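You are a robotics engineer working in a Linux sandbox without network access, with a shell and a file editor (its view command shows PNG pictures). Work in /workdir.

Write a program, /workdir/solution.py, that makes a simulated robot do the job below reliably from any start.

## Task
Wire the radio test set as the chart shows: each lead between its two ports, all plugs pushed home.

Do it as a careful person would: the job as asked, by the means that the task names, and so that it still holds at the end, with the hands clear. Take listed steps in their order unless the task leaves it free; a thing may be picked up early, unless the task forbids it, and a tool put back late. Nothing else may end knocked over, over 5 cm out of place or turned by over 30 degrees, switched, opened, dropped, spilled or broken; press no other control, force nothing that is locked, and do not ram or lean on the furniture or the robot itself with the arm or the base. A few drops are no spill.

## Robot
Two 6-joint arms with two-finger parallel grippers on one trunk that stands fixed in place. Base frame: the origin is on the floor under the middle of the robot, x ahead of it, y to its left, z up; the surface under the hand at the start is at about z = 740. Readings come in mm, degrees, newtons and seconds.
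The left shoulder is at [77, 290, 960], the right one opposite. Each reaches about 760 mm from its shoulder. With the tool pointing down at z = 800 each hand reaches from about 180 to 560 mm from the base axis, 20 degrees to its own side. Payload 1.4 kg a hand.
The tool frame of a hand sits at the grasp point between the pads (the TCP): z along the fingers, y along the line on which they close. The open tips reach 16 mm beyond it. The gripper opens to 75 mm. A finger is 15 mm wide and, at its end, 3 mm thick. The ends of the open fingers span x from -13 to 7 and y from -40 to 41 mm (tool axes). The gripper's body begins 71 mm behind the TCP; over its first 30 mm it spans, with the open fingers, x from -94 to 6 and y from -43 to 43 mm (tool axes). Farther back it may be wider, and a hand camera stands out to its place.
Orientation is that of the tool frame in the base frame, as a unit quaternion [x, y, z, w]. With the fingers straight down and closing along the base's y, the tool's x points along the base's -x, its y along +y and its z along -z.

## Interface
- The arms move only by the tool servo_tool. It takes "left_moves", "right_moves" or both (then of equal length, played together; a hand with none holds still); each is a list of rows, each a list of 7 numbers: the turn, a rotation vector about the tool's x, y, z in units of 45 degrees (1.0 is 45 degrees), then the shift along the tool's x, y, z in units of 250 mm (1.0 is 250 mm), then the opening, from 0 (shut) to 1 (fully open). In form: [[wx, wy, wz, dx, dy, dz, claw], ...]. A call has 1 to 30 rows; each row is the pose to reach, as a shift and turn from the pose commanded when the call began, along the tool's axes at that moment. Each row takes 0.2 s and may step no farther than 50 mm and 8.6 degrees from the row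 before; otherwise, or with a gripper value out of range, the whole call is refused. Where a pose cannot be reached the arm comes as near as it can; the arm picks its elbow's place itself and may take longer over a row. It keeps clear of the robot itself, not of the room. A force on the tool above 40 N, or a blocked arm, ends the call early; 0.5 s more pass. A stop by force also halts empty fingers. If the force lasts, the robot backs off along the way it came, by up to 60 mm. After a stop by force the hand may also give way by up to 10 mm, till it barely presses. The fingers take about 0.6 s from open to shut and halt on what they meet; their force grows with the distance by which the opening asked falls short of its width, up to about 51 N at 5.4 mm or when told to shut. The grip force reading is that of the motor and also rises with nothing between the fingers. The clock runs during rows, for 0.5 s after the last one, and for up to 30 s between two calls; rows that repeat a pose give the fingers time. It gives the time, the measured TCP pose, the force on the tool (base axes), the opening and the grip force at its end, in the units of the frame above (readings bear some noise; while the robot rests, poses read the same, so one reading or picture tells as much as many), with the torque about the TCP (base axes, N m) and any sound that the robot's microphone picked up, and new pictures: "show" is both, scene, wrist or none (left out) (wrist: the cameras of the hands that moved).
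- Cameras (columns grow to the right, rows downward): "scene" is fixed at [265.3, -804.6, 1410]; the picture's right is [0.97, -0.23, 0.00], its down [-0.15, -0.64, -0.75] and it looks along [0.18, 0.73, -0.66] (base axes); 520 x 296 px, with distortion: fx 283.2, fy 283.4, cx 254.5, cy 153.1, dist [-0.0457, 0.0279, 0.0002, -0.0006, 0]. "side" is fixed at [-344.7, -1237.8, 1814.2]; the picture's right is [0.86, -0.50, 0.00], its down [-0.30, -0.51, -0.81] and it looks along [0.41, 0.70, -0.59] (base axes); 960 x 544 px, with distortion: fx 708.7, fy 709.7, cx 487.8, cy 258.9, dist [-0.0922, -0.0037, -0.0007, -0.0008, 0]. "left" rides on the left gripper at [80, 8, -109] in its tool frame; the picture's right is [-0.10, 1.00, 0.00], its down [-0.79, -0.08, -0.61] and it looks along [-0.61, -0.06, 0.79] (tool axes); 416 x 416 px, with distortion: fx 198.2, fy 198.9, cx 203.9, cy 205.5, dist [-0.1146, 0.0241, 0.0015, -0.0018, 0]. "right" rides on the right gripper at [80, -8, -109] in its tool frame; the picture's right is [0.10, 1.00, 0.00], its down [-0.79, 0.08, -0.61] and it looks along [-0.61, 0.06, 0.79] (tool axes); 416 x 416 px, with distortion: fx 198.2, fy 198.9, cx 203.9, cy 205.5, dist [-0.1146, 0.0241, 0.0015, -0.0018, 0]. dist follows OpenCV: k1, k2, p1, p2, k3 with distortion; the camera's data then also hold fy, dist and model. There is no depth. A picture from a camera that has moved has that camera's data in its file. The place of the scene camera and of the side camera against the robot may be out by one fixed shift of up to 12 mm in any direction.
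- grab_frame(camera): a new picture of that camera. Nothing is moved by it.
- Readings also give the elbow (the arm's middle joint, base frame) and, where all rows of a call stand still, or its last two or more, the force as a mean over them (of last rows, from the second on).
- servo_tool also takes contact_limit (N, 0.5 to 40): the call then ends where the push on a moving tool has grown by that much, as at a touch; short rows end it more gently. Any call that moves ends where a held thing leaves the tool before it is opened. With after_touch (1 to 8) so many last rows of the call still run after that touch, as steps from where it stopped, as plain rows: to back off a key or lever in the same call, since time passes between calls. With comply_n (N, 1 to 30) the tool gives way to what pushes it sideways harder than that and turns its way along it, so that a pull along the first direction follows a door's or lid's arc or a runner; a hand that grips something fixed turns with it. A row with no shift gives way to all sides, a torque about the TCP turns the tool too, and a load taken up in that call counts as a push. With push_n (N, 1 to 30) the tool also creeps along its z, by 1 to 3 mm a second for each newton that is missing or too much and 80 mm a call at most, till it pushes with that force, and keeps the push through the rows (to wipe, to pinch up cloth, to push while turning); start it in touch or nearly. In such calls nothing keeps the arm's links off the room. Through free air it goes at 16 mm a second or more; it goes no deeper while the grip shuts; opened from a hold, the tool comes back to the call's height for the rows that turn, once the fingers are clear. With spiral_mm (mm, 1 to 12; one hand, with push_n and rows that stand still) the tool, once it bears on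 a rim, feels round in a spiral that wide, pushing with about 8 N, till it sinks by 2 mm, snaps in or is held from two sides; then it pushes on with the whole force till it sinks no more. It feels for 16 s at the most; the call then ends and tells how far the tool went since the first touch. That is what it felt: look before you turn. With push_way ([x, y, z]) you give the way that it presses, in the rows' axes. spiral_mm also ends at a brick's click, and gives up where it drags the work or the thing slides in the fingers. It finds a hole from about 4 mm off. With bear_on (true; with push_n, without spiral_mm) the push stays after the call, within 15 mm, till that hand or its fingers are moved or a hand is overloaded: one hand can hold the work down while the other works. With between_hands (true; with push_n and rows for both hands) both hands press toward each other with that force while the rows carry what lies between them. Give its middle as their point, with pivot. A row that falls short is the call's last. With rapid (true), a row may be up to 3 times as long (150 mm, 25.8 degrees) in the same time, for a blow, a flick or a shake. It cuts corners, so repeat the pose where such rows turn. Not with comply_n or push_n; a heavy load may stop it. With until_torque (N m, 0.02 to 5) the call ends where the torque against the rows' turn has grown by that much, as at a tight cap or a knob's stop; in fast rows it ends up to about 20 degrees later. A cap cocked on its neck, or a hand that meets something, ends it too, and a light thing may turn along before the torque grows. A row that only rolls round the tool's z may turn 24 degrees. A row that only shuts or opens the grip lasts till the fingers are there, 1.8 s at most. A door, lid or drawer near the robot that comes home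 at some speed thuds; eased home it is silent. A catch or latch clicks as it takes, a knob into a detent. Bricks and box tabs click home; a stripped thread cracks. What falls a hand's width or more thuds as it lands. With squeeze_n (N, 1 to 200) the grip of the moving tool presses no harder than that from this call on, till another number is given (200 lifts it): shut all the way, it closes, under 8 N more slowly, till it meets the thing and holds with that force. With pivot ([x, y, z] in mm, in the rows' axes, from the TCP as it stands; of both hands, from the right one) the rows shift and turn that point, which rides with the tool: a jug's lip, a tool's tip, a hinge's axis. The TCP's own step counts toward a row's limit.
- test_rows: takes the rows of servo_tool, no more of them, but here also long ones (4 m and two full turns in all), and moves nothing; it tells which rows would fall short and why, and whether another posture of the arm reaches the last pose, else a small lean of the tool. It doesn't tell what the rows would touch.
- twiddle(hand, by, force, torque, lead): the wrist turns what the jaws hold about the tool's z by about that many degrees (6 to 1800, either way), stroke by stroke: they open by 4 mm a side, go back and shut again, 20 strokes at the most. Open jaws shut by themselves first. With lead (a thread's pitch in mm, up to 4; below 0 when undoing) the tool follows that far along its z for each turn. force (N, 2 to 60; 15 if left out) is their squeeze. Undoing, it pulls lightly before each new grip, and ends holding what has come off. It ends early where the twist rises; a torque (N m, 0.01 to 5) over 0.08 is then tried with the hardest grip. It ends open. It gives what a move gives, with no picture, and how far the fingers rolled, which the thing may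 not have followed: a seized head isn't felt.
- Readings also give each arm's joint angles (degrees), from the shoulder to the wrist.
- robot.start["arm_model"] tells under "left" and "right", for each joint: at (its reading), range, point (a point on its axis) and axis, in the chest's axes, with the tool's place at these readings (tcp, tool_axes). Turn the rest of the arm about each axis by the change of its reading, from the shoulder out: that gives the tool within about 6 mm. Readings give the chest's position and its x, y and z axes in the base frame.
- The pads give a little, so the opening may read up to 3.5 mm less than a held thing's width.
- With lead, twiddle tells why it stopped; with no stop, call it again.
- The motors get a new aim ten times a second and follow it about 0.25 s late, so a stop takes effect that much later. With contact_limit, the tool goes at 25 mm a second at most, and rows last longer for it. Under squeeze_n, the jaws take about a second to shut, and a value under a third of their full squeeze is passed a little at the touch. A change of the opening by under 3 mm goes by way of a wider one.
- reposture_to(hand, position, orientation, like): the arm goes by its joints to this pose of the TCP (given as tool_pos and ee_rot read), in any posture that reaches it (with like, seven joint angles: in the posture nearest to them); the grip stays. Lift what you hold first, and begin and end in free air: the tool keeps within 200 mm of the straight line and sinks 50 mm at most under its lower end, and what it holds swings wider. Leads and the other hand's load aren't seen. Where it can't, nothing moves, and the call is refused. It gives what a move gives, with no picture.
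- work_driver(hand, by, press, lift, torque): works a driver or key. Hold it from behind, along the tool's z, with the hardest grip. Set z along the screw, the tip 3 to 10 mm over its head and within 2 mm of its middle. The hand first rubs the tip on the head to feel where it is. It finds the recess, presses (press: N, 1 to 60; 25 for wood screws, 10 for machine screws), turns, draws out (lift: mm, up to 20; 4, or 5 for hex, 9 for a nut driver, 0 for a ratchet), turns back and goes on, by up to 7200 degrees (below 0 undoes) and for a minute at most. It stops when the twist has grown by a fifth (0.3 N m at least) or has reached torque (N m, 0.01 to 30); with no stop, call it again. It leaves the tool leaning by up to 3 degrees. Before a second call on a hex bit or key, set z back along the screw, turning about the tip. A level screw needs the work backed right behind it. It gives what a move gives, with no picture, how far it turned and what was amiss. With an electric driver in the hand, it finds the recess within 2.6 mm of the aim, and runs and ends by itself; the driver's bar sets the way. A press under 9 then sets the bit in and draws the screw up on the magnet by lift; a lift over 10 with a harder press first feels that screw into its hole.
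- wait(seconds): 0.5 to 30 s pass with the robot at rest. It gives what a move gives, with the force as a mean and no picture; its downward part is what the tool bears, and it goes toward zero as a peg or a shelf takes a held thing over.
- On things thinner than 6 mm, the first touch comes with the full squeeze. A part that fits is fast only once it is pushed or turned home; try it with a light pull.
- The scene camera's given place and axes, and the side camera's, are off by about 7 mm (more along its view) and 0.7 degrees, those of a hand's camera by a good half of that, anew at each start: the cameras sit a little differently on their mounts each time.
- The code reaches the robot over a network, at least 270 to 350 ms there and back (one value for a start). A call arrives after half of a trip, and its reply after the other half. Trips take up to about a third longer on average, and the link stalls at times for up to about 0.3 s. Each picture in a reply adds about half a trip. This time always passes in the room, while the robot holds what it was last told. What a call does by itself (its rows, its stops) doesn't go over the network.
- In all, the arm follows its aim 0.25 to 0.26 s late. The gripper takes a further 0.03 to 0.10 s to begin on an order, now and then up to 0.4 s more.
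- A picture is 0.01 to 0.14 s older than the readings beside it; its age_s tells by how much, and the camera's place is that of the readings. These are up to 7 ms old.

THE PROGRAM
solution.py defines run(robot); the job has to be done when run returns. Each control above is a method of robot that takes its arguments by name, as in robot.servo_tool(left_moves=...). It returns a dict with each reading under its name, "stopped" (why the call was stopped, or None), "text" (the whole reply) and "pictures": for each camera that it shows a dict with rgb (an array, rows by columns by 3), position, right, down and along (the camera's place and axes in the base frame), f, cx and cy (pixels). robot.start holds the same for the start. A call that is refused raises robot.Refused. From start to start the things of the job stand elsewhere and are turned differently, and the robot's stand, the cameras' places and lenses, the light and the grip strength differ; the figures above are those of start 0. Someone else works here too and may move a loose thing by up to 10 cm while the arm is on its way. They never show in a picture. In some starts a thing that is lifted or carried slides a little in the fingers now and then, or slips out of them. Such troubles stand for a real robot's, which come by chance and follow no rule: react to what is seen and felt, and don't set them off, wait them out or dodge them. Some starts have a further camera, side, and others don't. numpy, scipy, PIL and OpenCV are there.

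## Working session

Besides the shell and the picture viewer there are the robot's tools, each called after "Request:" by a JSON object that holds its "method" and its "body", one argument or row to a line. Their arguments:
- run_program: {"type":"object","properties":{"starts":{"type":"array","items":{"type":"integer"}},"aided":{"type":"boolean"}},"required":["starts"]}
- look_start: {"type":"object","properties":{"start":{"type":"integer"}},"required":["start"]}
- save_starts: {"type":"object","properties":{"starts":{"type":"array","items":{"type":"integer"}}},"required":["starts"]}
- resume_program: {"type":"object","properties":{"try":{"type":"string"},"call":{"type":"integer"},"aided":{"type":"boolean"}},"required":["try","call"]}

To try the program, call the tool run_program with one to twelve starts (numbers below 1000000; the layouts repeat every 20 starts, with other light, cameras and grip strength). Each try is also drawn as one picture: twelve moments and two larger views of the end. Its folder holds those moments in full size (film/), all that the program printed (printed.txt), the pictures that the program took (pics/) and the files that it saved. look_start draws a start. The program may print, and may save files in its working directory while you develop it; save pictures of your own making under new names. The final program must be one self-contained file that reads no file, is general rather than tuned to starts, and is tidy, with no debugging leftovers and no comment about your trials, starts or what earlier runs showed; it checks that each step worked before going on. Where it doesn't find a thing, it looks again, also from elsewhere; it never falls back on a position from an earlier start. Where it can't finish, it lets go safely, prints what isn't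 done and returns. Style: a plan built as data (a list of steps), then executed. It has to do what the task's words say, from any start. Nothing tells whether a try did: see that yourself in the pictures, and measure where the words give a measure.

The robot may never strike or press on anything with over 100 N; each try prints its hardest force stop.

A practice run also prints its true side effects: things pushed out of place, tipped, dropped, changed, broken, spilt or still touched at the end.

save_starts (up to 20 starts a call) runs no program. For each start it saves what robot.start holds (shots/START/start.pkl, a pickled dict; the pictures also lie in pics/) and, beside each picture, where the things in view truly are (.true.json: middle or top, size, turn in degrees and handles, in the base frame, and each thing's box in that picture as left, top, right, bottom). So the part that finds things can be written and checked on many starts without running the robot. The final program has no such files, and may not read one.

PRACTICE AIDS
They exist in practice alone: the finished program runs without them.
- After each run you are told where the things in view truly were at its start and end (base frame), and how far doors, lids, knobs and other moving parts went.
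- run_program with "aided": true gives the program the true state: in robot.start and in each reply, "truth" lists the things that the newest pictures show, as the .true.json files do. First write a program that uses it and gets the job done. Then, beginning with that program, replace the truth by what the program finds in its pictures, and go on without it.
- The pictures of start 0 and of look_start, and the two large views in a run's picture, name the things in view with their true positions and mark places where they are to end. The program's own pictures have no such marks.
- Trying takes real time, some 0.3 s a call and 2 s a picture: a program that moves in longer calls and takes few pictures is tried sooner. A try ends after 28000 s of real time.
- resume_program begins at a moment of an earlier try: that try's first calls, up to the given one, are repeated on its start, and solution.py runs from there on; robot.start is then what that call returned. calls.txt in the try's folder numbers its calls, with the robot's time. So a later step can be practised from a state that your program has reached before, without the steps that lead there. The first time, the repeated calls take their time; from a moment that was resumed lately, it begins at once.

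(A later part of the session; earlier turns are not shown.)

```bash
cd /workdir && sed -n 270,355p src/4_job.py
```

```text
        """Places near by, with their costs, where a plug would come to lie free and handy for plugging in."""
        plug, target = around.plug, self.scene.port(port)
        tether = [self.scene.port(end) for end in CHART[colour] if end in self.scene.plugged]
        anchor = carry(around.cable[-1], (10 * len(around.cable) - 80, 0, 0))
        turn = wrapped(heading(target) - heading(plug))
        # A plug that is taken from within a lead's bow to a port beyond it winds its own cable round that lead.
        foreign = [lead for lead in (*coming, *self.strung()) if lead != colour and not self.encloses([lead], target)]
        places = []
        for shift, share in product(grid(6) * 18, (0, 1, 1.5) if abs(turn) > 25 else (0,)):
            place = pose(plug[:3, 3] + (*shift, 0), heading(plug) + np.clip(share * turn, -130, 130))
            pull = place[:2, 3] - anchor[:2]
            spring = wrapped(np.degrees(np.arctan2(pull[1], pull[0])) - heading(place))
            rest = place @ pose(yaw=np.clip(spring, -SPRING, SPRING))
            if (self.scene.room(place[None, :3, 3])[0] < 55 or place[0, 3] < 290
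                    or any(gap(place, end) > max(300, gap(plug, end)) for end in tether)
                    or (not shift.any() and abs(wrapped(heading(rest) - heading(plug))) < 25)):
                continue
            cost = (around.area(around.foreign, rest, -25, 20, 46, 3) + around.hung(rest, -26, 38, 52)
                    + 250 * self.overhang(coming, rest) + 60 * self.encloses(foreign, rest) + 60 * around.unseen(rest)
                    + .25 * np.linalg.norm(shift) + .05 * gap(place, target) + 4 * share
                    + .4 * abs(wrapped(heading(rest) - heading(target))) + .5 * max(0, 70 - np.linalg.norm(pull)))
            places.append((cost, place, rest))
        handy, others = [], []
        for cost, place, rest in sorted(places, key=lambda each: each[0])[:250]:
            if any(self.can_go(arm, hover(rest @ WORK)) and self.can_go(arm, rest @ WORK) for arm in plugging):
                handy.append((cost, place))
            else:
                others.append((cost + (70 if coming else 100 + .6 * gap(place, target)), place))
            if len(handy) == 30:
                break
        return handy + sorted(others, key=lambda each: each[0])[:15]

    @staticmethod
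    def hindrance(around, grip, place):
        """How much the fingers would brush on the way to a place: they must not drag a hanging lead."""
        return sum(around.hung(each @ grip.spot, *grip.span, grip.width + 18)
                   + .1 * around.area(around.tall, each, -20, 25, 24, 12) for each in line(around.plug, place, 15, 40))

    def can_carry(self, arm, grip, plug, place):
        return self.can_go(arm, place @ grip.hand, 0) and all(
            self.scene.clearance(np.vstack([carry(each @ grip.hand, HAND), carry(each, (27, 0, 0))])) > 2
            for each in line(plug, place, 15, 20))

    def take(self, arm, colour, plug, grip):
        """Close the fingers on a plug. Gives its pose in the tool's frame, or None with the hand clear."""
        arm.claw = grip.width + 10
        if not self.travel(arm, hover(plug @ grip.hand), show="wrist"):
            return None
        view = arm.look()
        seen, fit = fit_plug(view, colour, plug, (2, 8, 1.5, 8, 2, 3), 10)
        note(arm, "hover", len(view.agreeing), round(float(fit), 2), rel(plug, seen))  # dev
        if fit < .25 and view.shows(carry(plug, box((-12, 12), (-7, 7), (0,)))).all():
            return None
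        goal = (level(seen) if fit > .4 else plug) @ grip.hand
        arm.settle(shifted(goal, (0, 0, 15)), FINGERTIP, (3, 1.5, 4), 12)
        for depth in (-.3, -1, -1.7):
            arm.creep(shifted(goal, (0, 0, depth)), FINGERTIP, touch=True)
            along, left, up = arm.miss(goal, FINGERTIP)
            note(arm, "down", np.r_[along, left, up])  # dev
            if (abs(along) < 3.5 and abs(left) < 3 and up < 1.2) or up > 6:
                break
        if up < 3:
            arm.grip(0)
            note(arm, "shut", arm.opening)  # dev
            if (11 if grip.final else 0) <= arm.opening < 15.8:
                along, _, up = arm.miss(goal, FINGERTIP)
                self.loose[colour] = [other for other in self.loose[colour] if other is not plug]
                return inverse(grip.hand) @ pose((-along, 0, -up), 0, -DROOP)
        self.let_go(arm, grip.width + 10)
        return None

    def let_go(self, arm, opening=JAW):
        arm.grip(opening)
        arm.move(shifted(arm.tool @ pose((0, 0, -22)), (0, 0, 28)), pace=14, rest=0)

    def lay_down(self, arm, colour, grip, place):
        """Carry the held plug to a place and leave it there. A plug that is lost is noted where the hand is."""
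        hand = place @ grip.hand
        z = CARRY_Z if grip.final else hand[2, 3] + 7
        way = [shifted(end, (0, 0, z - end[2, 3])) for end in (arm.tool, hand)]
        if grip.final and arm.opening < .8:
            place = level(arm.tool)
        elif not arm.move(*way, shifted(hand, (0, 0, 1)), pace=16 if grip.final else 10, touch=True):
            place = level(arm.tool @ inverse(grip.hand))
        self.loose[colour].append(place)
        self.let_go(arm, grip.width + 10)
```

```bash
cd /workdir && python dev/odd.py 020 2 | cut -c1-200 | head -120
```

```text
# 020_start2 grasps 40 clears 3
red switch A
  69 216s L[.67,('again',.0)] L[.81] [(398,-192,-93)] l work 0 c24 h0.22
  73 238s L[.81] [(399,-193,-93)] l work 35 c31 h0.24
  77 258s L[.81] [(399,-193,-92)] l work 0 c59 h0.21
  81 280s L[.82] [(399,-193,-93)] l work 35 c72 h0.23
  85 307s L[.81] [(399,-194,-93)] r body 0 18 0 0 c93 w24->(453,-104,0) h0.63 s14.2 {STOP f[-1. -1. -1.] stopped in row 9 (right hand): the held thing left the tool; the comma}
FAILED
blue switch B
  179 556s L[.87,.87] [(459,253,17),(488,287,5)] l body 0 33 0 0 c88 w0->(441,253,17) h0.81 s14.5
  187 577s L[.86,.83] [(447,253,19),(488,287,4)] l body -7 18 0 0 c112 w0->(429,235,19) h0.84 s14.5
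  196 553s L[.87,.84] [(423,233,17),(488,287,4)] r work 0 c0 h0.86 s14.5 i0.45/-1.3 p[1.5,-0.5,-2.1] SNAP
blue analyser RX
  212 648s L[.61,('again',.0)] L[.82] [(425,127,71)] l body 7 18 0 0 c623 w369->(443,73,0) h0.54 s14.5
  222 678s L[.79] [(424,83,61)] l cable 5 33 0 0 c277 w592->(460,29,61) h0.0 s0.0
  235 715s'again',.0)] L[.78,.67] L[.69] [(422,46,64)] r cable 4 18 0 0 c218 w539->(422,-62,0) h0.6 s2.0
  244 739s L[.72] [(413,-20,36)] r body -7 48 0 0 c184 w234->(431,-74,36) h0.7 s14.5
  252 708s L[.91] [(431,-70,30)] l work 0 c0 h0.72 s14.5 i0.49/-0.9 p[1.7,-0.2,-0.1] SNAP
orange switch C
  271 810s67,.53,('again',.0)] L[.6,.58] [(390,-397,-5),(333,-484,-16)] r cable 0 33 0 0 c144 w235->(372,-289,-5) h0.53 s0.2
  280 836s L[.75,.68] [(369,-269,25),(335,-480,-39)] r work 0 c0 h0.59 s14.5 i0.4/-3.1 p[2.4,-0.6,-0.8] SNAP
inspect 11 [] [] ['FAILED']
red switch A
FAILED
inspect 11 ['ora 0.81 -1.4 -1.3'] [] ['FAILED']
red switch A
FAILED
inspect 11 [] [] ['FAILED']
red switch A
FAILED
inspect 11 [] [] ['FAILED']
red switch A
FAILED
inspect 11 [] [] ['FAILED']
red switch A
FAILED
inspect 11 [] [] ['FAILED']
red switch A
FAILED
inspect 11 [] [] ['FAILED']
```

View /workdir/runs/020_start2/film.png

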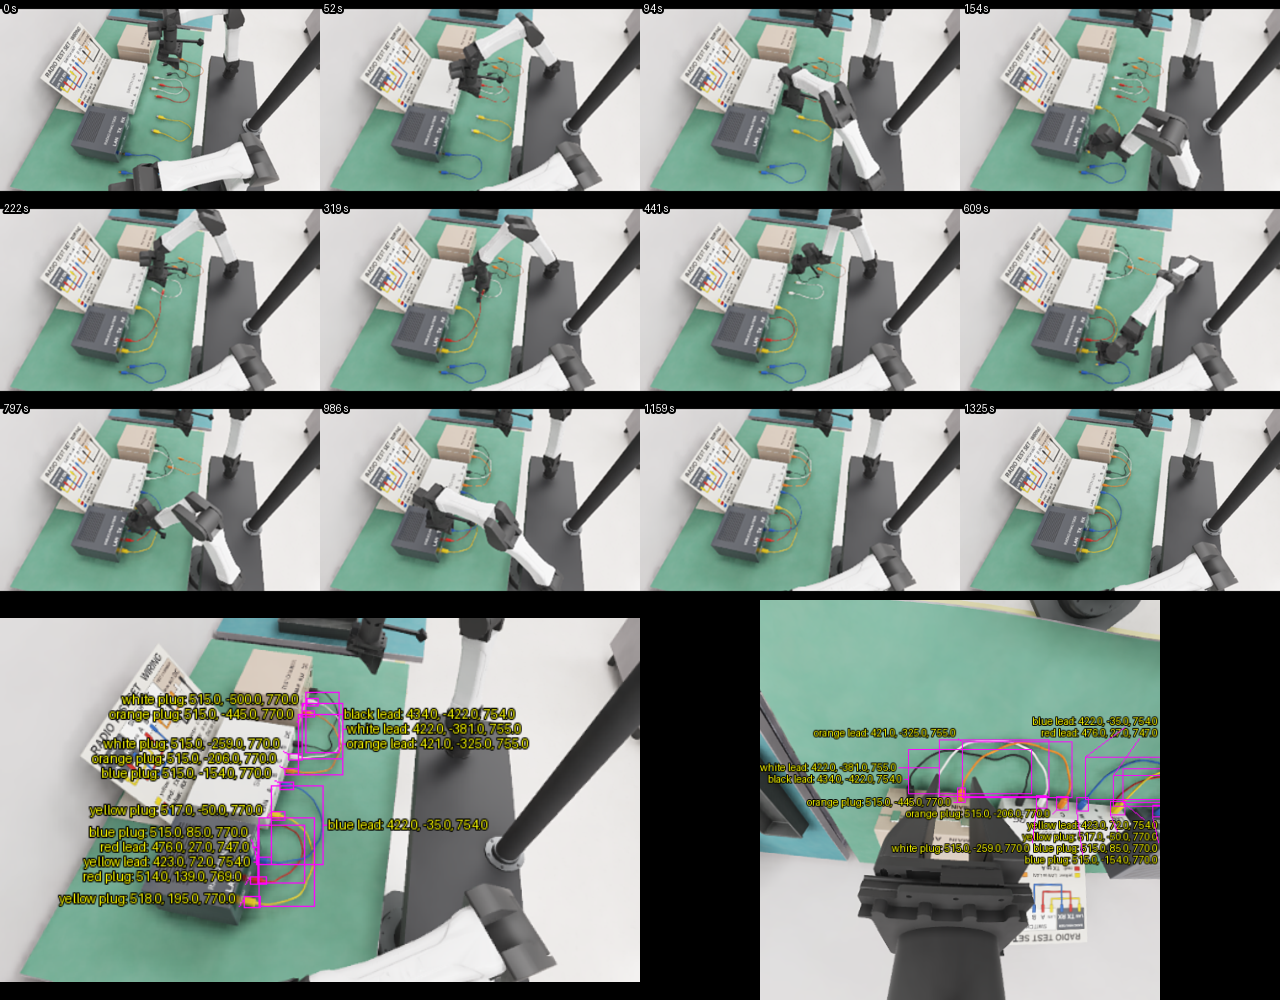

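```bash
cd /workdir && python dev/brief.py 020_start2 60-110 | cut -c1-220; cat dev/multi.py | head -40
```

```text
== red switch A
  69 216s L[.67,('again',.0)] L[.81] [(398,-192,-93)] l work 0 c24 h0.22
  73 238s L[.81] [(399,-193,-93)] l work 35 c31 h0.24
  77 258s L[.81] [(399,-193,-92)] l work 0 c59 h0.21
  81 280s L[.82] [(399,-193,-93)] l work 35 c72 h0.23
  85 307s L[.81] [(399,-194,-93)] r body 0 18 0 0 c93 w24->(453,-104,0) h0.63 d[0.,0.7,0.7] s14.2 {STOP f[-1. -1. -1.] stopped in row 9 (right hand): the held thing left the tool; the comma}
FAILED
== clear white chamber AUX black
  108 379sL[] L[] L[] L[] L[] L[.87,.84] [(459,-292,-1),(465,-173,1)] r body 0 18 0 0 c86 w0->(441,-256,-1) h0.88
"""multi.py PREFIX out start:call[,call..] ... [crop= s= c=]"""
import sys; sys.path.insert(0,'/workdir/dev')
from pics import *
pre,out=sys.argv[1:3]; crop=None; sc=1; cols=4; ims=[]
for a in sys.argv[3:]:
    if a.startswith('crop='): crop=list(map(int,a[5:].split(',')))
    elif a.startswith('s='): sc=float(a[2:])
    elif a.startswith('c='): cols=int(a[2:])
for a in sys.argv[3:]:
    if ':' not in a: continue
    s,ks=a.split(':'); _,log=load(f'{pre}_start{s}')
    for k in map(int,ks.split(',')):
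        for n,p in log[k-1][2].get('pictures',{}).items():
            im=p['rgb'][::-1,::-1]
            if crop: im=im[crop[1]:crop[3],crop[0]:crop[2]]
            ims.append(label(cv2.resize(im,None,fx=sc,fy=sc,interpolation=cv2.INTER_CUBIC),f'{s}:{k}'))
save(ims,out,min(cols,len(ims)))
```

```bash
cd /workdir && python dev/odd.py 020 16 19 17 5 | cut -c1-220
```

```text
# 020_start5 grasps 32 clears 3
yellow switch LAN
  44 142s L[.69] [(413,147,-18)] l work 0 c0 h0.56 s14.5 i0.29/-0.9 p[2.,2.6,-3.6] x i0.31/-0.6 p[0.6,-1.9,-1.,] x i0.29/-0.5 p[2.6,0.5,-0.5] SNAP
black chamber DC
  142 416s L[.73,.56] [(470,-270,10)] r work 0 c0 h0.74 d[4.8,-2.4,13.8]
  149 434s L[.73,.52] [(470,-270,10)] r work 35 c10 h0.76 d[5.6,-2.,15.6]
  155 450s L[.77,.59] [(470,-270,10)] r work 0 c40 h0.75 d[5.,-2.,16.1]
  161 466s L[.77,.62] [(470,-270,11)] r work 35 c50 h0.75 {STOP f[-16. 2. 12.] stopped in row 4 (right hand): the force on the tool passed its limit} d[5.7,-1.2,16.,]
  168 484s L[.74,.57] [(470,-270,10)] r work 0 c80 h0.71 d[5.2,-2.4,15.5]
  174 501s L[.76,.53] [(470,-270,10)] r work 35 c90 h0.77 {STOP f[-8. 1. 6.] stopped in row 4 (right hand): the force on the tool passed its limit} d[3.7,-0.1,14.5]
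  181 520s L[.78,.63] [(470,-270,10)] r body 0 48 0 0 c165 w0->(416,-288,10) h0.73 {STOP f[-6. 2. 4.] stopped in row 6 (right hand): the force on the tool passed its limit} STOP d[1.4,-1.,20.6]
FAILED
white chamber AUX
  191 543s L[.88,.86] [(354,-80,-3),(385,-71,-30)] r body 0 33 0 0 c127 w0->(372,-80,-3) h0.79 s14.5
  199 563s L[.88,.87] [(389,-61,-31),(373,-81,-3)] r work 0 c13 h0.81 s14.5 i0.31/-0.3 p[1.1,-0.2,-0.6] SNAP
white switch D
  211 598s L[.52,('again',.0)] L[.49] [(378,-126,-116)] r body 7 33 180 0 c668 w476->(414,-162,-116) h0.55 s14.5
  219 622s L[.87] [(412,-161,61)] r work 0 c1 h0.84 s14.5 i0.13/2.0 p[1.7,-0.9,-0.1] SNAP
blue analyser RX
  232 660s L[.87,.87] [(298,222,29),(299,187,46)] l body 0 4 0 0 c88 w0->(352,276,29) h0.91 s14.5
  240 680s L[.86,.8] [(351,277,28),(326,189,37)] l work 0 c0 h0.71 s14.5 i0.58/-2.3 p[2.5,-0.2,-0.2] SNAP
blue switch B
  251 711s L[.83] [(332,186,37)] l cable 0 4 0 0 c142 w168->(314,240,37) h0.85 s1.8
  259 734s L[.87] [(331,222,22)] l body -7 18 0 0 c144 w23->(331,294,22) h0.85 s14.5
  267 756s L[.74] [(341,294,58)] l body 7 18 0 0 c150 w143->(341,312,58) h0.68 s14.3
  276 656s L[.89] [(343,304,76)] r work 0 c0 h0.71 s14.5 i0.54/0.2 p[2.1,-1.2,-0.2] SNAP
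inspect 11 [] [] ['FAILED']
black chamber DC
  298 850s L[.73,.67] [(471,-270,18)] r body -7 48 0 0 c176 w0->(417,-288,18) h0.73 {STOP f[-6. 0. 3.] stopped in row 6 (right hand): the force on the tool passed its limit} STOP d[4.7,-2.5,21.1]
  308 875s L[.76,.48] [(471,-270,19)] r cable 0 48 0 0 c209 w0->(417,-252,19) h0.79 s2.1
  317 901s L[.58] [(417,-250,19)] r work 0 c0 h0.86 s14.5 i0.43/0.5 p[4.2,0.,-0.2] SNAP
# 020_start16 grasps 41 clears 1
yellow switch LAN
  80 241s L[.67,.66] [(536,155,23),(479,270,45)] l cable 0 33 0 0 c138 w0->(482,173,23) h0.65 s2.2
  89 264s L[.69,.66] [(474,179,32),(476,267,36)] l work 0 c0 h0.72 s14.5 i0.38/-0.1 p[1.5,-2.2,-3.9] x i0.37/0.1 p[1.3,-3.1,-0.3] x i0.37/0.2 p[3.3,0.4,-0.2] SNAP
red analyser TX
  126 361s L[.82,.73] [(459,-25,27),(475,-115,44)] l work 0 c0 h0.59 d[1.2,-5.8,7.5]
  135 390s L[.79,.72] [(460,-25,30),(475,-115,45)] l work 35 c10 h0.59 s14.5 i0.52/-1.1 p[3.7,0.5,-0.,] SNAP
orange switch C
  169 496s L[.65,.57] [(512,-432,29),(554,-507,29)] r work 0 c0 h0.64 d[5.8,-0.2,11.8]
  175 512s L[.63,.54] [(512,-432,29),(554,-508,29)] r work 35 c10 h0.62 d[5.9,1.5,11.2]
  184 533s L[.63,.54] [(512,-432,29),(554,-507,29)] r work 0 c40 h0.62 d[5.8,0.4,11.5]
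  190 549s L[.63,.56] [(512,-432,29),(554,-508,29)] r work 35 c50 h0.62 d[5.8,-0.,10.9]
  196 566s L[.62,.54] [(512,-432,28),(554,-508,29)] r work 0 c80 h0.62 d[4.9,2.4,9.1]
  203 586s L[.64,.54] [(512,-432,29),(554,-508,29)] r work 35 c90 h0.62 d[3.6,1.3,10.4]
  209 604s L[.63,.53] [(512,-432,29),(554,-507,29)] r body 0 48 0 0 c101 w0->(476,-468,29) h0.64 d[2.3,3.5,10.9]
FAILED
black chamber DC
  229 659s L[.8,.8] [(401,-209,-28),(419,49,46)] r work 0 c92 h0.62 d[2.,3.,2.] {STOP f[-2. 1. 6.] stopped in row 1 (right hand): the force on the tool passed its limit} s18.3 STOP
  239 680s L[.82,.71] [(418,48,46),(406,-212,-32)] r cable 0 18 0 0 c131 w149->(388,-122,-32) h0.0 s2.2
  247 702s L[.86,.83] [(386,-121,-21),(418,47,47)] r work 0 c40 h0.91 s14.5 i0.43/-1.2 p[1.9,0.7,-0.7] SNAP
inspect 11 [] [] ['FAILED']
orange switch C
  282 805s62,.6,('again',.0)] L[.62,.61] [(472,-375,-86)] r cable 0 33 0 0 c535 w103->(436,-429,43) h0.42 d[0.9,5.7,3.7]
FAILED
inspect 11 ['whi 0.76 2. 0.8'] ["{PRESS white ('chamber', 'AUX') 14.3 [1. -0.1 0.8] f[-0. -0. 2.] [('whi', 514, -350, 768, 0, 96)]}", ' x'] ['FAILED']
orange switch C
  306 876s L[.6] L[.6] [(472,-376,-88)] r cable 2 18 0 0 c161 w89->(454,-430,42) h0.0 s2.4
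  316 908s L[.76,('again',.0)] L[.58] [(505,-377,-15)] r cable 1 33 0 0 c396 w124->(469,-323,-15) h0.58 s2.4
  327 936s L[.45] [(475,-331,-18)] r work 0 c5 h0.65 s12.8 i0.46/-0.6 p[3.,0.1,-1.3] SNAP
inspect 11 ['whi 0.74 3.8 0.'] ["{PRESS white ('chamber', 'AUX') 14.3 [0.5 0.5 -1.2] f[-1. -1. 2.] [('whi', 512, -350, 769, -1, 92)]}", ' x', ' x'] ['FAILED']
white switch D
  357 1022s L[.81,.59] L[.82] [(515,-137,-29),(535,-368,-1)] r cable 0 18 0 0 c383 w4->(425,-65,-29) h0.83 s2.6
  366 1051s L[.75,('again',-.0)] L[.74] [(479,-172,-109),(535,-368,-1)] r cable 1 33 0 0 c368 w69->(389,-136,21) h0.69 s0.0
  378 1089sagain',-.0)] L[.65,.51] L[.79] [(474,-186,-117),(533,-349,-3)] r cable 1 48 0 0 c446 w42->(402,-96,13) h0.58 d[1.6,3.2,3.6]
  388 1119s L[.76] [(473,-187,-118),(533,-349,-3)] r cable 1 48 0 0 c511 w41->(383,-115,0) h0.53 s0.0
  401 1162sagain',-.0)] L[.62,.52] L[.81] [(481,-178,-101),(534,-351,-3)] r cable 1 33 0 0 c536 w56->(391,-106,29) h0.71 s0.0
  413 993s L[.8,('again',.0)] L[.76] [(482,-177,-94),(534,-351,-3)] l cable 0 48 0 0 c410 w59->(482,-123,0) h0.76 s1.3
  427 1247s L[.81] [(489,-137,-40),(534,-351,-3)] r work 35 c23 h0.82 s14.5 i0.18/3.0 p[2.3,-0.4,-0.9] SNAP
white chamber AUX
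FAILED
inspect 12 [] ["{PRESS white ('chamber', 'AUX') 14.3 [0.2 0.1 0.5] f[0. -0. 2.] [('whi', 515, -350, 770, 0, 90)]}", ' x'] ['FAILED']
# 020_start17 grasps 18 clears 2
white chamber AUX
  65 210s L[.88,.87] [(336,-270,-15),(353,-155,-8)] r body 0 18 0 0 c84 w0->(372,-216,-15) h0.88 s14.4
  73 232s L[.88,.87] [(353,-155,-9),(373,-218,-4)] r work 0 c0 h0.89 s14.4 i0.39/-1.8 p[1.4,0.6,-2.2] SNAP
blue analyser RX
  120 356s L[.63,('again',.0)] L[.87] [(323,165,85)] r work 0 c0 h0.77 s14.6 i0.55/-3.3 p[1.,-4.7,-2.1] x x i0.49/-0.8 p[1.,5.8,7.2] x x i0.52/-0.8 p[1.2,3.9,0.8] x x i0.53/-0.3 p[0.9,-0.8,4.5] x x i0.53/0.1 p[1.,3.,0.3]
  175 516s L[.88] [(324,164,84)] r work 35 c10 h0.84 s14.4 i0.37/-2.6 p[3.,-0.5,-0.3] SNAP
yellow switch LAN
  190 563s L[.72,.7] [(408,11,21),(394,45,-3)] r work 0 c9 h0.68 s14.4 i0.48/-2.0 p[6.1,0.1,1.,] x SNAP
yellow analyser LAN
  203 524s L[.7] [(394,45,-4)] l work 0 c0 h0.54 s14.6 i0.41/0.3 p[2.6,-0.7,-3.3] x i0.41/0.4 p[0.3,-2.2,-4.5] x i0.42/0.3 p[0.1,4.4,-4.1] x i0.44/0.2 p[0.2,-2.5,-3.2] x i0.44/0.0 p[-0.,0.9,-5.6] i0.44/-0.0 p[4.5,-0.2,0.
orange chamber MAIN
  259 755s L[.48,('again',.0)] L[.66] [(371,-426,-60)] r cable 4 33 0 0 c251 w303->(407,-390,30) h0.51 s0.0
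  269 783sL[.66,.65,('again',.0)] L[.65] [(367,-423,-63)] r work 0 c292 h0.36 s14.6 i0.59/-2.0 p[-0.2,-7.8,-7.2] i0.61/-1.1 p[0.2,2.8,-2.4] x x i0.53/-0.5 p[2.4,0.7,-2.6] SNAP
inspect 12 ['blu 0.87 0.9 -5.5'] ["{PRESS blue ('switch', 'B') 14.4 [-0.8 0.3 -0.4] f[-1. -1. 1.] [('blu', 464, -104, 770, -1, 91)]}", ' x'] ['FAILED']
# 020_start19 grasps 31 clears 3
red switch A
  37 133s L[.71] [(439,-171,-60)] r body 0 18 0 3.5 c124 w181->(457,-99,-60) h0.69 s14.8
  45 154s L[.76] [(460,-98,-47)] r cable 0 33 0 0 c141 w199->(460,-62,-47) h0.54 s2.5
  55 180s L[.75] [(456,-68,-48)] r cable 0 48 0 0 c176 w189->(456,-32,-48) h0.42 s2.7 {STOP , approached as far as the arm can: row 3 (row 3: joint 4 at its end (1 is at the shoulder); short by 5.0 mm and 1.0 deg f[2. 2.
  67 208s L[.79] [(452,-38,-44)] r cable 1 18 0 0 c211 w236->(416,-74,21) h0.59 s1.9
  77 234s L[.74] [(425,-77,-18)] r work 0 c163 h0.46 s14.4 i0.41/-0.9 p[1.4,-0.3,-2.2] SNAP
white switch D
  112 330s L[.75] L[.75] [(481,-260,14)] r work 0 c0 h0.64 s14.4 i0.17/-0.8 p[2.6,0.7,-2.4] x x i0.19/-0.4 p[0.9,-0.2,-5.4] i0.17/2.4 p[3.1,1.4,1.4] x SNAP
blue analyser RX
  157 455s L[.67,('again',.0)] L[.83] [(363,140,90)] l body 0 4 0 0 c121 w671->(417,158,-40) h0.84 s14.4 {STOP f[3. -2. -0.] stopped in row 9 (left hand): the held thing left the tool; the comman}
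  166 482s L[.66,('again',.0)] [(450,124,-3)] l work 0 c275 h0.51 s12.5 i0.46/0.4 p[-1.,15.1,-15.,] i0.45/0.0 p[-0.6,13.,-7.7] i0.44/-0.1 p[0.4,12.6,-7.6] i0.46/-0.0 p[0.9,12.5,-9.5] i0.45/0.1 p[-0.5,11.5,-9.4] i0.48/-0.
  212 596s L[.82] [(445,101,-7)] l cable 1 33 0 0 c204 w331->(355,65,-7) h0.76 s1.1
  222 623s L[.9] [(357,57,6)] l work 0 c40 h0.77 s14.4 i0.29/-3.1 p[1.8,0.7,1.6] SNAP
yellow switch LAN
  237 660s L[.63,.58] [(383,109,19),(432,28,15)] l body 7 18 0 0 c449 w504->(432,-8,15) h0.55 d[1.7,1.,2.3] {STOP f[2. -0. 1.] stopped in row 2 (left hand): the force on the tool passed its limit a [('yel', 446, 27, 751,
  249 449s L[.68,.63] [(434,-9,12),(382,108,20)] r work 0 c11 h0.63 s14.4 i0.34/-1.9 p[4.4,-0.7,-2.1] SNAP
yellow analyser LAN
  265 732s L[.71] [(386,109,43)] l work 0 c0 h0.62 s14.6 i0.45/-0.4 p[0.3,-0.4,-7.4] i0.44/-0.5 p[3.8,0.3,-0.4] SNAP
orange switch C
  295 809s L[.68,.65] [(474,-564,8),(486,-649,9)] r work 0 c0 h0.65 s14.4 i0.55/-1.5 p[1.6,-0.2,-5.9] i0.53/-0.7 p[-0.3,0.,-6.1] i0.56/-0.3 p[-0.6,3.1,-6.4] i0.56/-0.4 p[1.7,0.4,-7.1] i0.56/0.1 p[1.1,-0.,-6.4] i0.53/0.2 
  334 906s L[.68,.51] [(472,-558,2),(431,-541,49)] r body 7 18 0 0 c99 w153->(431,-523,-25) h0.53 s14.4
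  343 931s L[.61,.57] [(428,-523,-14),(435,-563,-52)] r body 7 33 0 0 c140 w162->(374,-505,-14) h0.57 s14.4
  352 954s L[.59,.58] [(373,-504,-14),(378,-539,-53)] r cable 1 18 0 0 c180 w265->(409,-504,-14) h0.5 s0.0
  363 979s L[.62,.6] [(377,-515,-14),(379,-549,-56)] r body 7 4 0 0 c186 w250->(413,-515,-14) h0.6 s14.4
  371 999s L[.65,.56] [(408,-517,-14),(389,-551,-74)] r work 35 c78 h0.45 s14.4 i0.41/-2.9 p[2.,-0.1,-1.7] SNAP
orange chamber MAIN
  385 1042s'again',.0)] L[.57,.57] L[.49] [(362,-370,-97)] r cable 1 18 180 0 c417 w255->(416,-388,-97) h0.53 s2.1
  394 1071s L[.48] [(413,-375,-91)] r work 35 c68 h0.45 s14.4 i0.47/-2.9 p[2.7,0.4,-1.2] SNAP
black chamber DC
  421 1145s.4,('again',.0)] L[.65] L[.65] [(419,-448,-18)] r work 0 c269 h0.63 s14.2 i0.42/-3.7 p[2.4,5.8,-0.8] x x i0.33/-0.9 p[1.1,3.3,-4.2] x i0.33/-1.1 p[0.6,3.5,-0.7] x i0.37/-1.5 p[2.,-0.,-2.] SNAP
inspect 12 ['whi 0.52 1.6 9.3', 'red 0.86 3.2 -4.4'] ["{PRESS white ('switch', 'D') 14.1 [0.2 0.5 1.5] f[-3. -1. 2.] [('whi', 513, -258, 770, -1, 90)]}", ' x', "{PRESS red ('analyser', 'TX') 14.1 [1.2 -0.6 0.2] f[-2. 2. 
inspect 12 [] ["{PRESS blue ('analyser', 'RX') 14.4 [0.3 -0. -0.8] f[-1. 1. 2.] [('blu', 514, 85, 769, 0, 93)]}", ' x'] ['FAILED']
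```

```bash
cd /workdir && python dev/multi.py 020 out 2:69,70,85,86,93,94,95,96 c=4 s=1; grep -n "" runs/020_start2/calls.txt | sed -n 84,100p | cut -c1-200; sed -n 1,400p runs/020_start2/printed.txt | grep -n "red" | head -5; cat dev/notes.py
```

```text
84:84 302.8 s servo_tool
85:85 306.6 s servo_tool
86:86 315.3 s servo_tool
87:87 317.3 s servo_tool
88:88 319.4 s servo_tool
89:89 320.8 s servo_tool
90:90 326.2 s servo_tool
91:91 328.1 s servo_tool
92:92 330.2 s servo_tool
93:93 332.4 s servo_tool
94:94 335.4 s servo_tool
95:95 338.2 s servo_tool
96:96 341.1 s servo_tool
97:97 342.1 s reposture_to
98:98 345.2 s servo_tool
99:99 349.3 s servo_tool
100:100 352.1 s servo_tool
1:Not done: the red lead is not in the switch's port A.

# ---- development only: notes
np.set_printoptions(precision=1, suppress=True, linewidth=250, legacy="1.25")
NOTES = []
def rel(a, b):
    t = twist_of(inverse(a) @ b); return np.r_[t[:3], np.degrees(t[3:])]
def brief(p):
    return (round(p[0, 3]), round(p[1, 3]), round(heading(p)))
def note(arm, *what):
    text = " ".join(map(str, what))
    if arm is not None:
        r = arm.reply
        near = [(x['name'][:3], *map(int, x['centre']), int(x['yaw'] + 90), x.get('tilt')) for x in r.get('truth', []) if 'plug' in x['name']
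                and np.linalg.norm(np.array(x['centre']) - arm.tool[:3, 3]) < 45]
        text = f"{getattr(arm.robot, 'count', lambda: 0)()} {r['clock']:.0f}s {arm.side[0]} {text} f{arm.force.round()} {(r.get('stopped') or '')[:70]} {near or ''}"
    NOTES.append(" ".join(text.split()).replace("[ ", "["))
    if SHOW: print(NOTES[-1])
    else:
        with open("notes.txt", "a") as f: f.write(NOTES[-1] + "\n")
SHOW = False
```

View /workdir/v/out.png

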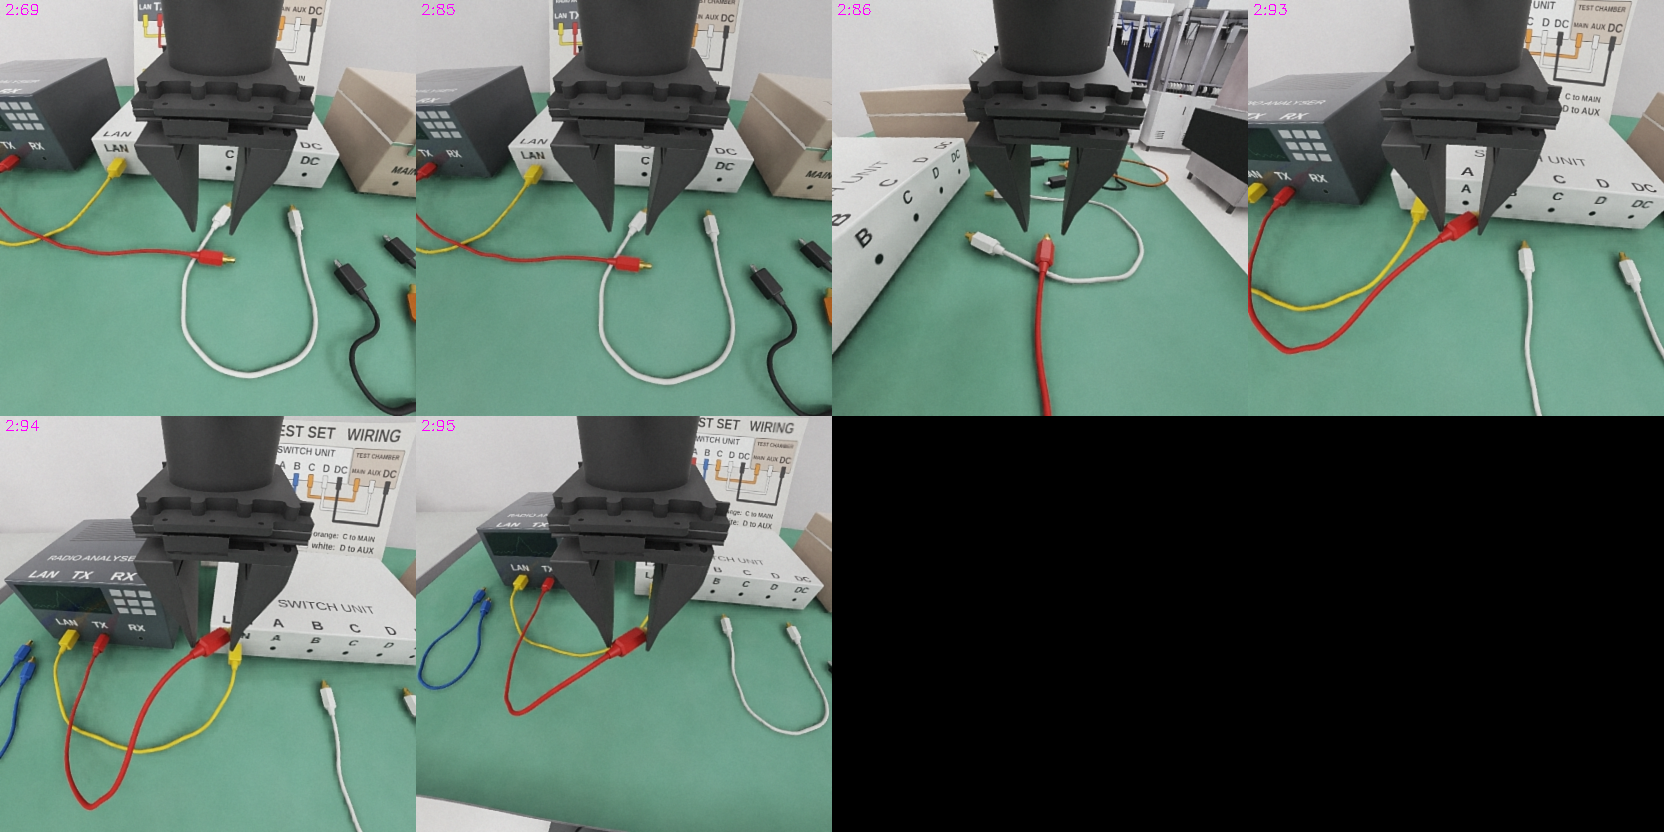

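```bash
cd /workdir && cat src/3_arm.py
```

```text
# ------------------------------------------------------------------ where things and hands really are

JOINTS = [0, 1, 3, 4, 5, 6]
# An arm's errors, usual value and spread: joint zeros, sag under gravity and gear play (rad),
# the hand against its wrist and the arm's foot against the floor (mm and rad).
ERROR_USUAL = np.r_[np.zeros(6), np.radians([.3, .3, 2.5, .8]), np.radians([-.13, -.11, -.05]),
                    np.zeros(6), 0, 0, -3, np.radians([.2, -1.1])]
ERROR_SPREAD = np.r_[np.radians([1, 1, 1, 2.5, 2, 1.5]), np.radians([.7, .5, 1, 1]), np.radians([.05] * 3),
                     6, 3, 8, np.radians([1, 1, 2]), 12, 4, 5, np.radians([.4, .5])]
WOBBLE = np.r_[.5, .5, .35, np.radians([.15] * 3)]    # what these leave unexplained in one picture


class Scene:
    """A running estimate of the two arms' errors and the three units' places."""

    def __init__(self):
        n = len(ERROR_USUAL)
        self.slot = {"left": slice(0, n), "right": slice(n, 2 * n)}
        self.slot.update({name: slice(2 * n + 3 * k, 2 * n + 3 * k + 3) for k, name in enumerate(UNITS)})
        self.state = np.r_[ERROR_USUAL, ERROR_USUAL, np.zeros(9)]
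        self.knowledge = np.diag(np.r_[ERROR_SPREAD, ERROR_SPREAD, [30, 30, 5] * 3] ** -2.0)
        self.found = []
        self.plugged = set()
        self.popped = False     # whether a plug was heard to come out

    def face(self, name):
        return face_pose(self.state[self.slot[name]])

    def port(self, port):
        name, label = port
        return self.face(name) @ pose((0, UNITS[name].offset(label), PORT_HEIGHT))

    def room(self, points):
        """How far points lie in front of the row of units."""
        room = np.full(len(points), 1000.0)
        for name in self.found:
            local = carry(inverse(self.face(name)), points)
            room = np.minimum(room, np.maximum(-local[:, 0], np.abs(local[:, 1]) - UNITS[name].width / 2))
        return room

    def on_mat(self, points):
        x, y, _ = carry(inverse(self.expected("switch")), points).T
        return (self.room(points) > 3) & (points[:, 0] > 150) & (x < 70) & (np.abs(y) < 650)

    def mark_units(self, view):
        slices = [carry(self.face(name), edges(box((x, x + 50), (-unit.width / 2, unit.width / 2), (1, unit.height))))
                  for name, unit in UNITS.items() if name in self.found for x in (0, 50, 100)]
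        view.units = view.silhouette(slices)

    def clearance(self, points):
        """How far points keep from the units and from the plugs in them."""
        least = 1000.0
        for name in self.found:
            unit, local = UNITS[name], carry(inverse(self.face(name)), points)
            boxes = [((0, -unit.width / 2, 0), (260, unit.width / 2, unit.height)), *unit.fittings]
            boxes += [((-45, unit.offset(label) - 8, 22), (0, unit.offset(label) + 8, 39))
                      for label in unit.ports if (name, label) in self.plugged]
            for low, high in boxes:
                beyond = np.maximum(np.array(low) - local, local - np.array(high))
                least = min(least, (np.linalg.norm(np.maximum(beyond, 0), axis=1)
                                    + np.minimum(beyond.max(1), 0)).min())
        return least

    def explain(self, view, marks, noise):
        """The state, its certainty and the hand's wobble that go best with these marks."""
        arm, n = view.arm, len(self.state)
        start = np.r_[self.state, np.zeros(6)]
        prior = np.diag(np.r_[np.zeros(n), WOBBLE ** -2.0])
        prior[:n, :n] = self.knowledge
        names = np.array([name for name, _, _ in marks])
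        points, seen = (np.array([mark[k] for mark in marks]) for k in (1, 2))
        own = self.slot[arm.side]
        state = start.copy()
        for tolerance in (30, 3, 1, .6):
            def camera_at(errors):
                return arm.camera(view.joints, view.slack, errors) @ nudge(state[n:])

            camera = camera_at(state[own])
            _, by_error = slopes(lambda e: twist_of(inverse(camera) @ camera_at(e)), state[own], ERROR_SPREAD / 1e3)
            slope, misses = np.zeros((len(marks), 2, n + 6)), np.zeros((len(marks), 2))
            for name in set(names):
                mine, slot = names == name, self.slot[name]
                pixels, by = slopes(lambda v: view.project(carry(face_pose(v[6:]), points[mine]), camera @ nudge(v[:6])),
                                    np.r_[np.zeros(6), state[slot]], np.r_[TWIST_STEP, .01, .01, .01])
                misses[mine] = seen[mine] - pixels
                slope[mine, :, own], slope[mine, :, slot], slope[mine, :, n:] = \
                    by[..., :6] @ by_error, by[..., 6:], by[..., :6]
            weight = np.repeat(1 / (1 + (misses ** 2).sum(1) / (4 * noise * tolerance) ** 2) ** 2, 2) / noise ** 2
            slope = slope.reshape(-1, n + 6)
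            knowledge = prior + (slope.T * weight) @ slope
            state += np.linalg.solve(knowledge, (slope.T * weight) @ misses.ravel() + prior @ (start - state))
        view.pose = camera_at(state[own])
        view.agreeing = list(names[np.linalg.norm(misses, axis=1) < 3 * noise])
        knowledge = knowledge[:n, :n] - knowledge[:n, n:] @ np.linalg.solve(knowledge[n:, n:], knowledge[n:, :n])
        return state[:n], knowledge, state[n:]

    def expected(self, name):
        """Where a unit's face should be, going by what has been found."""
        known = name if name in self.found else self.found[0]
        return self.face(known) @ pose((0, UNITS[name].beside - UNITS[known].beside, 0))

    def search(self, view, name, widely):
        """Look for a unit all over the picture or about its place in the row."""
        if widely:
            xs, y, span = range(400, 660, 14), UNITS[name].beside - 20, 220
        else:
            x, y, _ = self.expected(name)[:3, 3]
            xs, span = x + np.arange(-42, 43, 14), 46
            ends = view.project(carry(self.expected(name), [(0, -70, 42), (0, 70, 42)]))
            if not view.inside(ends, 5).all() or np.linalg.norm(ends[0] - ends[1]) < 75:
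                return
        tilts = [0] if view.arm.placed else np.arange(-7.5, 8, 2.5)
        match, place, marks = search_face(view, name, xs, y, span, tilts)
        if match < (.8 if widely else .65):
            return
        before = self.state.copy(), self.knowledge, list(self.found)
        if name not in self.found:
            self.state[self.slot[name]] = place
            self.found.append(name)
        self.state, self.knowledge, _ = self.explain(view, marks, 2.5)
        if len(find_marks(view, name, self.face(name), 7)) >= len(UNITS[name].ports) + 1:
            view.arm.placed = True
        else:
            self.state, self.knowledge, self.found = before
            view.arm.predict(view)

    def learn(self, view, reaches):
        """Set the view's pose right by the lettering in it, and keep what that teaches."""
        learnt = None
        for reach in reaches:
            marks = [mark for name in self.found for mark in find_marks(view, name, self.face(name), reach)]
            if len(marks) >= 2:
                learnt = self.explain(view, marks, .25)
        if len(view.agreeing) >= 2:
            self.state, self.knowledge, view.arm.wobble = learnt
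        else:
            view.arm.predict(view)


# ------------------------------------------------------------------ the arms

FRICTION = np.radians([.3, .95, .75, .8, .65, .5])      # by how much a joint trails its command
STIFFNESS = np.array([80, 80, 80, 10, 10, 10]) * 1e3    # N mm per radian
GEAR_PLAY = np.radians(.12)
MOST_BIAS = np.radians(1.2)


def meets_stand(hand, spare):
    x, y, z = carry(hand, HAND).T
    return ((x < 177 + spare) & (np.abs(y) < 465 + spare) & (z < 900)).any()


def line(start, end, pace, turn=6.0):
    """Poses along the straight way, at most so many millimetres and degrees apart."""
    twist = twist_of(inverse(start) @ end)
    count = int(np.ceil(max(np.linalg.norm(twist[:3]) / pace, np.degrees(np.linalg.norm(twist[3:])) / turn, .01)))
    return [start @ nudge(twist * (k + 1) / count) for k in range(count)]


class Arm:
    """One arm. Goals and the tool's pose are true ones; joints and commands are as it reads them."""

    def __init__(self, robot, side, scene):
        self.robot, self.side, self.scene = robot, side, scene
        start = robot.start
        model = start["arm_model"][side]
        chest = pose(start["chest position"])
        chest[:3, :3] = Rotation.from_matrix(np.array(start["chest axes"]).T).as_matrix()
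        self.points = carry(chest, np.array(model["point"])[JOINTS])
        self.axes = np.array(model["axis"])[JOINTS] @ chest[:3, :3].T
        self.axes /= np.linalg.norm(self.axes, axis=1, keepdims=True)
        self.limits = np.radians(model["range"])[JOINTS]
        self.command = self.home = np.radians(model["at"])[JOINTS]
        self.home_tool = self.read_pose(start)
        self.mount = inverse(self.home_tool) @ camera_pose(start["pictures"][side])
        self.tool_in_camera = inverse(self.mount)
        self.friction = FRICTION
        self.bias = self.usual_bias = np.zeros(6)   # by how much the joints rest beside their commands
        self.slack = np.zeros(6)
        self.wobble = np.zeros(6)
        self.placed = False     # whether the lettering has told where the hand truly is
        self.adrift = False     # whether a stop has left the commanded pose uncertain
        self.claw = 75.0
        self.heard = ""
        self.read(start)

    def read_pose(self, reply):
        result = pose(reply[f"{self.side}_tool_pos"])
        result[:3, :3] = Rotation.from_quat(reply[f"{self.side}_ee_rot"]).as_matrix()
        return result

    def read(self, reply):
        self.reply = reply
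        angles = np.radians(reply[f"{self.side}_joint angles"])[JOINTS]
        self.joints = self.invert(self.nominal, self.read_pose(reply), angles)
        self.opening = reply[f"{self.side}_grip_width"]
        self.force = np.array(reply.get(f"{self.side}_mean force", reply[f"{self.side}_wrist_force"]))

    # -- kinematics

    def chain(self, joints):
        """The tool's pose as the arm reckons it, and each joint's axis and a point on it."""
        frame, axes, points = np.eye(4), [], []
        for axis, point, angle in zip(self.axes, self.points, joints - self.home):
            axes.append(frame[:3, :3] @ axis)
            points.append(carry(frame, point))
            turn = np.eye(4)
            turn[:3, :3] = cv2.Rodrigues(axis * angle)[0]
            turn[:3, 3] = point - turn[:3, :3] @ point
            frame = frame @ turn
        return frame @ self.home_tool, np.array(axes), np.array(points)

    def nominal(self, joints):
        return self.chain(joints)[0]

    def camera(self, joints, slack, errors):
        zeros, sag, play, hand, foot = np.split(errors, [6, 10, 13, 19])
        tool, axes, points = self.chain(joints)
        weight = carry(tool, (-45, 0, -150))
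        loads = np.array([(weight + points[2] + points[3]) / 3, (weight + points[3]) / 2, weight, weight])
        arms = loads - points[1:5]
        true = joints + zeros
        true[1:5] += sag * (arms[:, 0] * axes[1:5, 1] - arms[:, 1] * axes[1:5, 0]) / 300
        true[[0, 4, 5]] += play * slack[[0, 4, 5]]
        stand = pose(self.points[0]) @ nudge(np.r_[foot, 0]) @ pose(-self.points[0])
        return stand @ self.nominal(true) @ nudge(hand) @ self.mount

    def true(self, joints):
        errors = self.scene.state[self.scene.slot[self.side]]
        return self.camera(joints, self.slack, errors) @ nudge(self.wobble) @ self.tool_in_camera

    @property
    def tool(self):
        return self.true(self.joints)

    def invert(self, forward, goal, joints):
        for _ in range(25):
            tool = forward(joints)
            miss = np.r_[goal[:3, 3] - tool[:3, 3], twist_of(goal @ inverse(tool))[3:]]
            if np.abs(miss / TWIST_STEP).max() < 1:
                break
            _, axes, points = self.chain(joints)
            slope = np.c_[np.cross(axes, tool[:3, 3] - points) / 300, axes].T
            step = np.linalg.solve(slope.T @ slope + 1e-4 * np.eye(6), slope.T @ (miss / [300, 300, 300, 1, 1, 1]))
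            joints = joints + step * min(1, .5 / np.abs(step).max())
        return joints

    def reaches(self, goal, spare=0.0):
        """Whether the arm gets to a goal clear of its limits and the robot's stand, with some millimetres to spare."""
        wrist = carry(goal, (-45, 0, -240)) - self.points[0]
        swing = np.arctan2(wrist[1], wrist[0])
        roll = np.radians(wrapped(heading(goal @ hand_pose()) - np.degrees(swing)))
        joints = self.invert(self.true, goal, np.array([-swing, .4, 2, 0, np.pi / 2, roll]))
        limits = self.limits + np.radians([[50, -75], [60, 0], [28, 0], [0, 0], [0, 0], [0, 0]])
        margin = np.degrees(min((joints - limits[:, 0]).min(), (limits[:, 1] - joints).min()))
        return (gap(self.true(joints), goal) < 1 and margin > 5 + spare / 2
                and not meets_stand(self.nominal(joints), spare))

    # -- motion

    def send(self, commands, **options):
        """Command these joint angles, a row each. Tells whether the arm went through them all."""
        poses = [self.nominal(self.command)]
        for command in commands:
            poses += line(poses[-1], self.nominal(command), 48, 8.3)
        self.heard = ""
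        while True:
            rows = [twist_of(inverse(poses[0]) @ each) for each in poses[1:31]]
            rows = [[*map(float, np.r_[row[3:] / np.radians(45), row[:3] / 250]), self.claw / 75] for row in rows]
            poses = poses[len(rows):]
            self.read(self.robot.servo_tool(**{f"{self.side}_moves": rows}, **(options if len(poses) == 1 else {})))
            self.heard += str(self.reply.get("heard", ""))
            self.scene.popped |= "pop" in self.heard
            if self.reply["stopped"] or "out of reach" in self.reply["text"]:
                self.command, self.adrift = self.joints, True
                note(self, "STOP", self.reply["text"].split("out of reach")[-1][:120] if "out of reach" in self.reply["text"] else "")  # dev
                return False
            if len(poses) == 1:
                self.command = commands[-1]
                return True

    def anchor(self):
        """Command the present pose outright, since rows count from the commanded one."""
        command = self.joints + self.usual_bias
        goal = self.nominal(command)
        try:
            self.read(self.robot.reposture_to(hand=self.side, position=goal[:3, 3].tolist(),
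                                              orientation=Rotation.from_matrix(goal[:3, :3]).as_quat().tolist(),
                                              like=list(self.reply[f"{self.side}_joint angles"])))
        except self.robot.Refused:
            note(self, "ANCHOR refused")  # dev
            return
        self.command, self.bias, self.adrift = command, self.usual_bias, bool(self.reply["stopped"])

    def follow(self, goals, rest=2, pushes=None, touch=False, idle=0.0, **options):
        """Pass through goals, leading each joint by its friction and by what it yields to a push.

        A joint that would turn by less than idle degrees is left as it is.
        """
        if self.adrift:
            self.anchor()
        path = [self.joints]
        for goal in goals:
            path.append(self.invert(self.true, goal, path[-1]))
        path = np.where(np.ptp(path, axis=0) < np.radians(idle), path[0], path)
        far = np.abs(path[-1] - path[0]).max() > .15
        if far:
            self.bias = self.usual_bias
        lead = before = np.clip(self.command - self.joints - self.bias, -self.friction, self.friction)
        slack, commands = self.slack, []
        for k, (joints, step) in enumerate(zip(path[1:], np.diff(path, axis=0))):
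            lead = np.clip(lead + 12 * step, -self.friction, self.friction)
            slack = np.clip(slack + step / GEAR_PLAY, -1, 1)
            commands.append(joints + self.bias + lead)
            if pushes is not None:
                tool, axes, points = self.chain(joints)
                commands[-1] += np.cross(axes, tool[:3, 3] - points) @ pushes[k] / STIFFNESS
        whole = self.send(commands + commands[-1:] * rest, **options)
        moved = self.joints - path[0]
        self.slack = np.where(np.abs(moved) > 4 * GEAR_PLAY, slack, np.clip(self.slack + moved / GEAR_PLAY, -1, 1))
        if rest > 1 and not (touch or self.adrift) and np.abs(path[-1] - self.joints).max() < .035:
            self.learn_friction(path[-1] - self.joints, lead, far | (lead * before < 0))
        return whole

    def learn_friction(self, short, lead, turned):
        """Learn from how far the joints fell short at the end of a free move."""
        driven = np.where(np.abs(lead) > .9 * self.friction, np.sign(lead), 0)
        lag = short * driven * turned
        self.friction = np.clip(self.friction + np.where(lag > 0, .1, .18) * lag, .5 * FRICTION, 2 * FRICTION)
        trail = self.command - self.joints - self.bias
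        explained = np.where(driven, driven * self.friction, np.clip(trail, -self.friction, self.friction))
        self.bias = np.clip(self.bias + trail - explained, -MOST_BIAS, MOST_BIAS)
        self.usual_bias = .85 * self.usual_bias + .15 * self.bias

    def move(self, *goals, pace=32.0, **options):
        """Go straight from goal to goal, and ease into the last."""
        poses = [self.tool]
        for goal in goals:
            poses += line(poses[-1], goal, pace)
        last = twist_of(inverse(poses[-1]) @ poses[-2])
        easing = [poses[-1] @ nudge(last * share) for share in (.4, .12)] if gap(*poses[-2:]) > 5 else []
        return self.follow(poses[1:-1] + easing + poses[-1:], **options)

    def creep(self, goal, point, pace=5.0, **options):
        """Bring a point of the tool to its goal near by, sparing joints that would have to turn back."""
        wanted = self.invert(self.true, goal, self.joints) - self.joints
        tool, axes, points = self.chain(self.joints)
        effect = np.c_[np.cross(axes, carry(tool, point) - points), 50 * axes].T
        trail = (self.command - self.joints - self.bias) / self.friction
        plans = []
        for moving in product((0, 1), repeat=6):
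            step = np.linalg.lstsq(effect * moving, effect @ wanted, rcond=None)[0]
            doubt = np.where(np.sign(step) * trail > .9, .08, .45) * self.friction * moving
            plans.append((np.sum((effect @ (step - wanted)) ** 2) + np.sum((effect * doubt) ** 2), step))
        step = min(plans, key=lambda plan: plan[0])[1]
        count = int(np.linalg.norm(effect @ step) / pace) + 1
        return self.follow([self.true(self.joints + step * (k + 1) / count) for k in range(count)], **options)

    def settle(self, goal, point, tolerance, pace=5.0):
        """Creep on till a point of the tool is within a tolerance (ahead, to the left, up) of its goal."""
        for _ in range(4):
            if (np.abs(self.miss(goal, point)) < tolerance).all() or not self.creep(goal, point, pace):
                break

    def miss(self, goal, point):
        """By how much a point of the tool is off its goal: ahead, to the left and up."""
        return (carry(self.tool, point) - carry(goal, point)) @ pose(yaw=heading(goal @ hand_pose()))[:3, :3]

    def grip(self, opening):
        self.claw = float(opening)
        return self.send([self.command] * 2)

    # -- sight

    def picture(self):
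        if self.side not in self.reply.get("pictures", {}):
            self.send([self.command], show="wrist")
        view = View(self.reply["pictures"][self.side])
        view.joints = self.invert(self.nominal, view.pose @ inverse(self.mount), self.joints)
        view.arm, view.slack, view.opening = self, self.slack, self.opening
        return view

    def predict(self, view):
        """Give a view the pose that the readings lead one to expect."""
        self.wobble = np.zeros(6)
        view.pose = self.camera(view.joints, view.slack, self.scene.state[self.scene.slot[self.side]])
        view.mark_hand(self.tool_in_camera, view.opening)
        view.agreeing = []

    def look(self):
        """The newest picture, with its true pose."""
        view = self.picture()
        self.predict(view)
        self.scene.learn(view, (6,))
        self.scene.mark_units(view)
        return view
```

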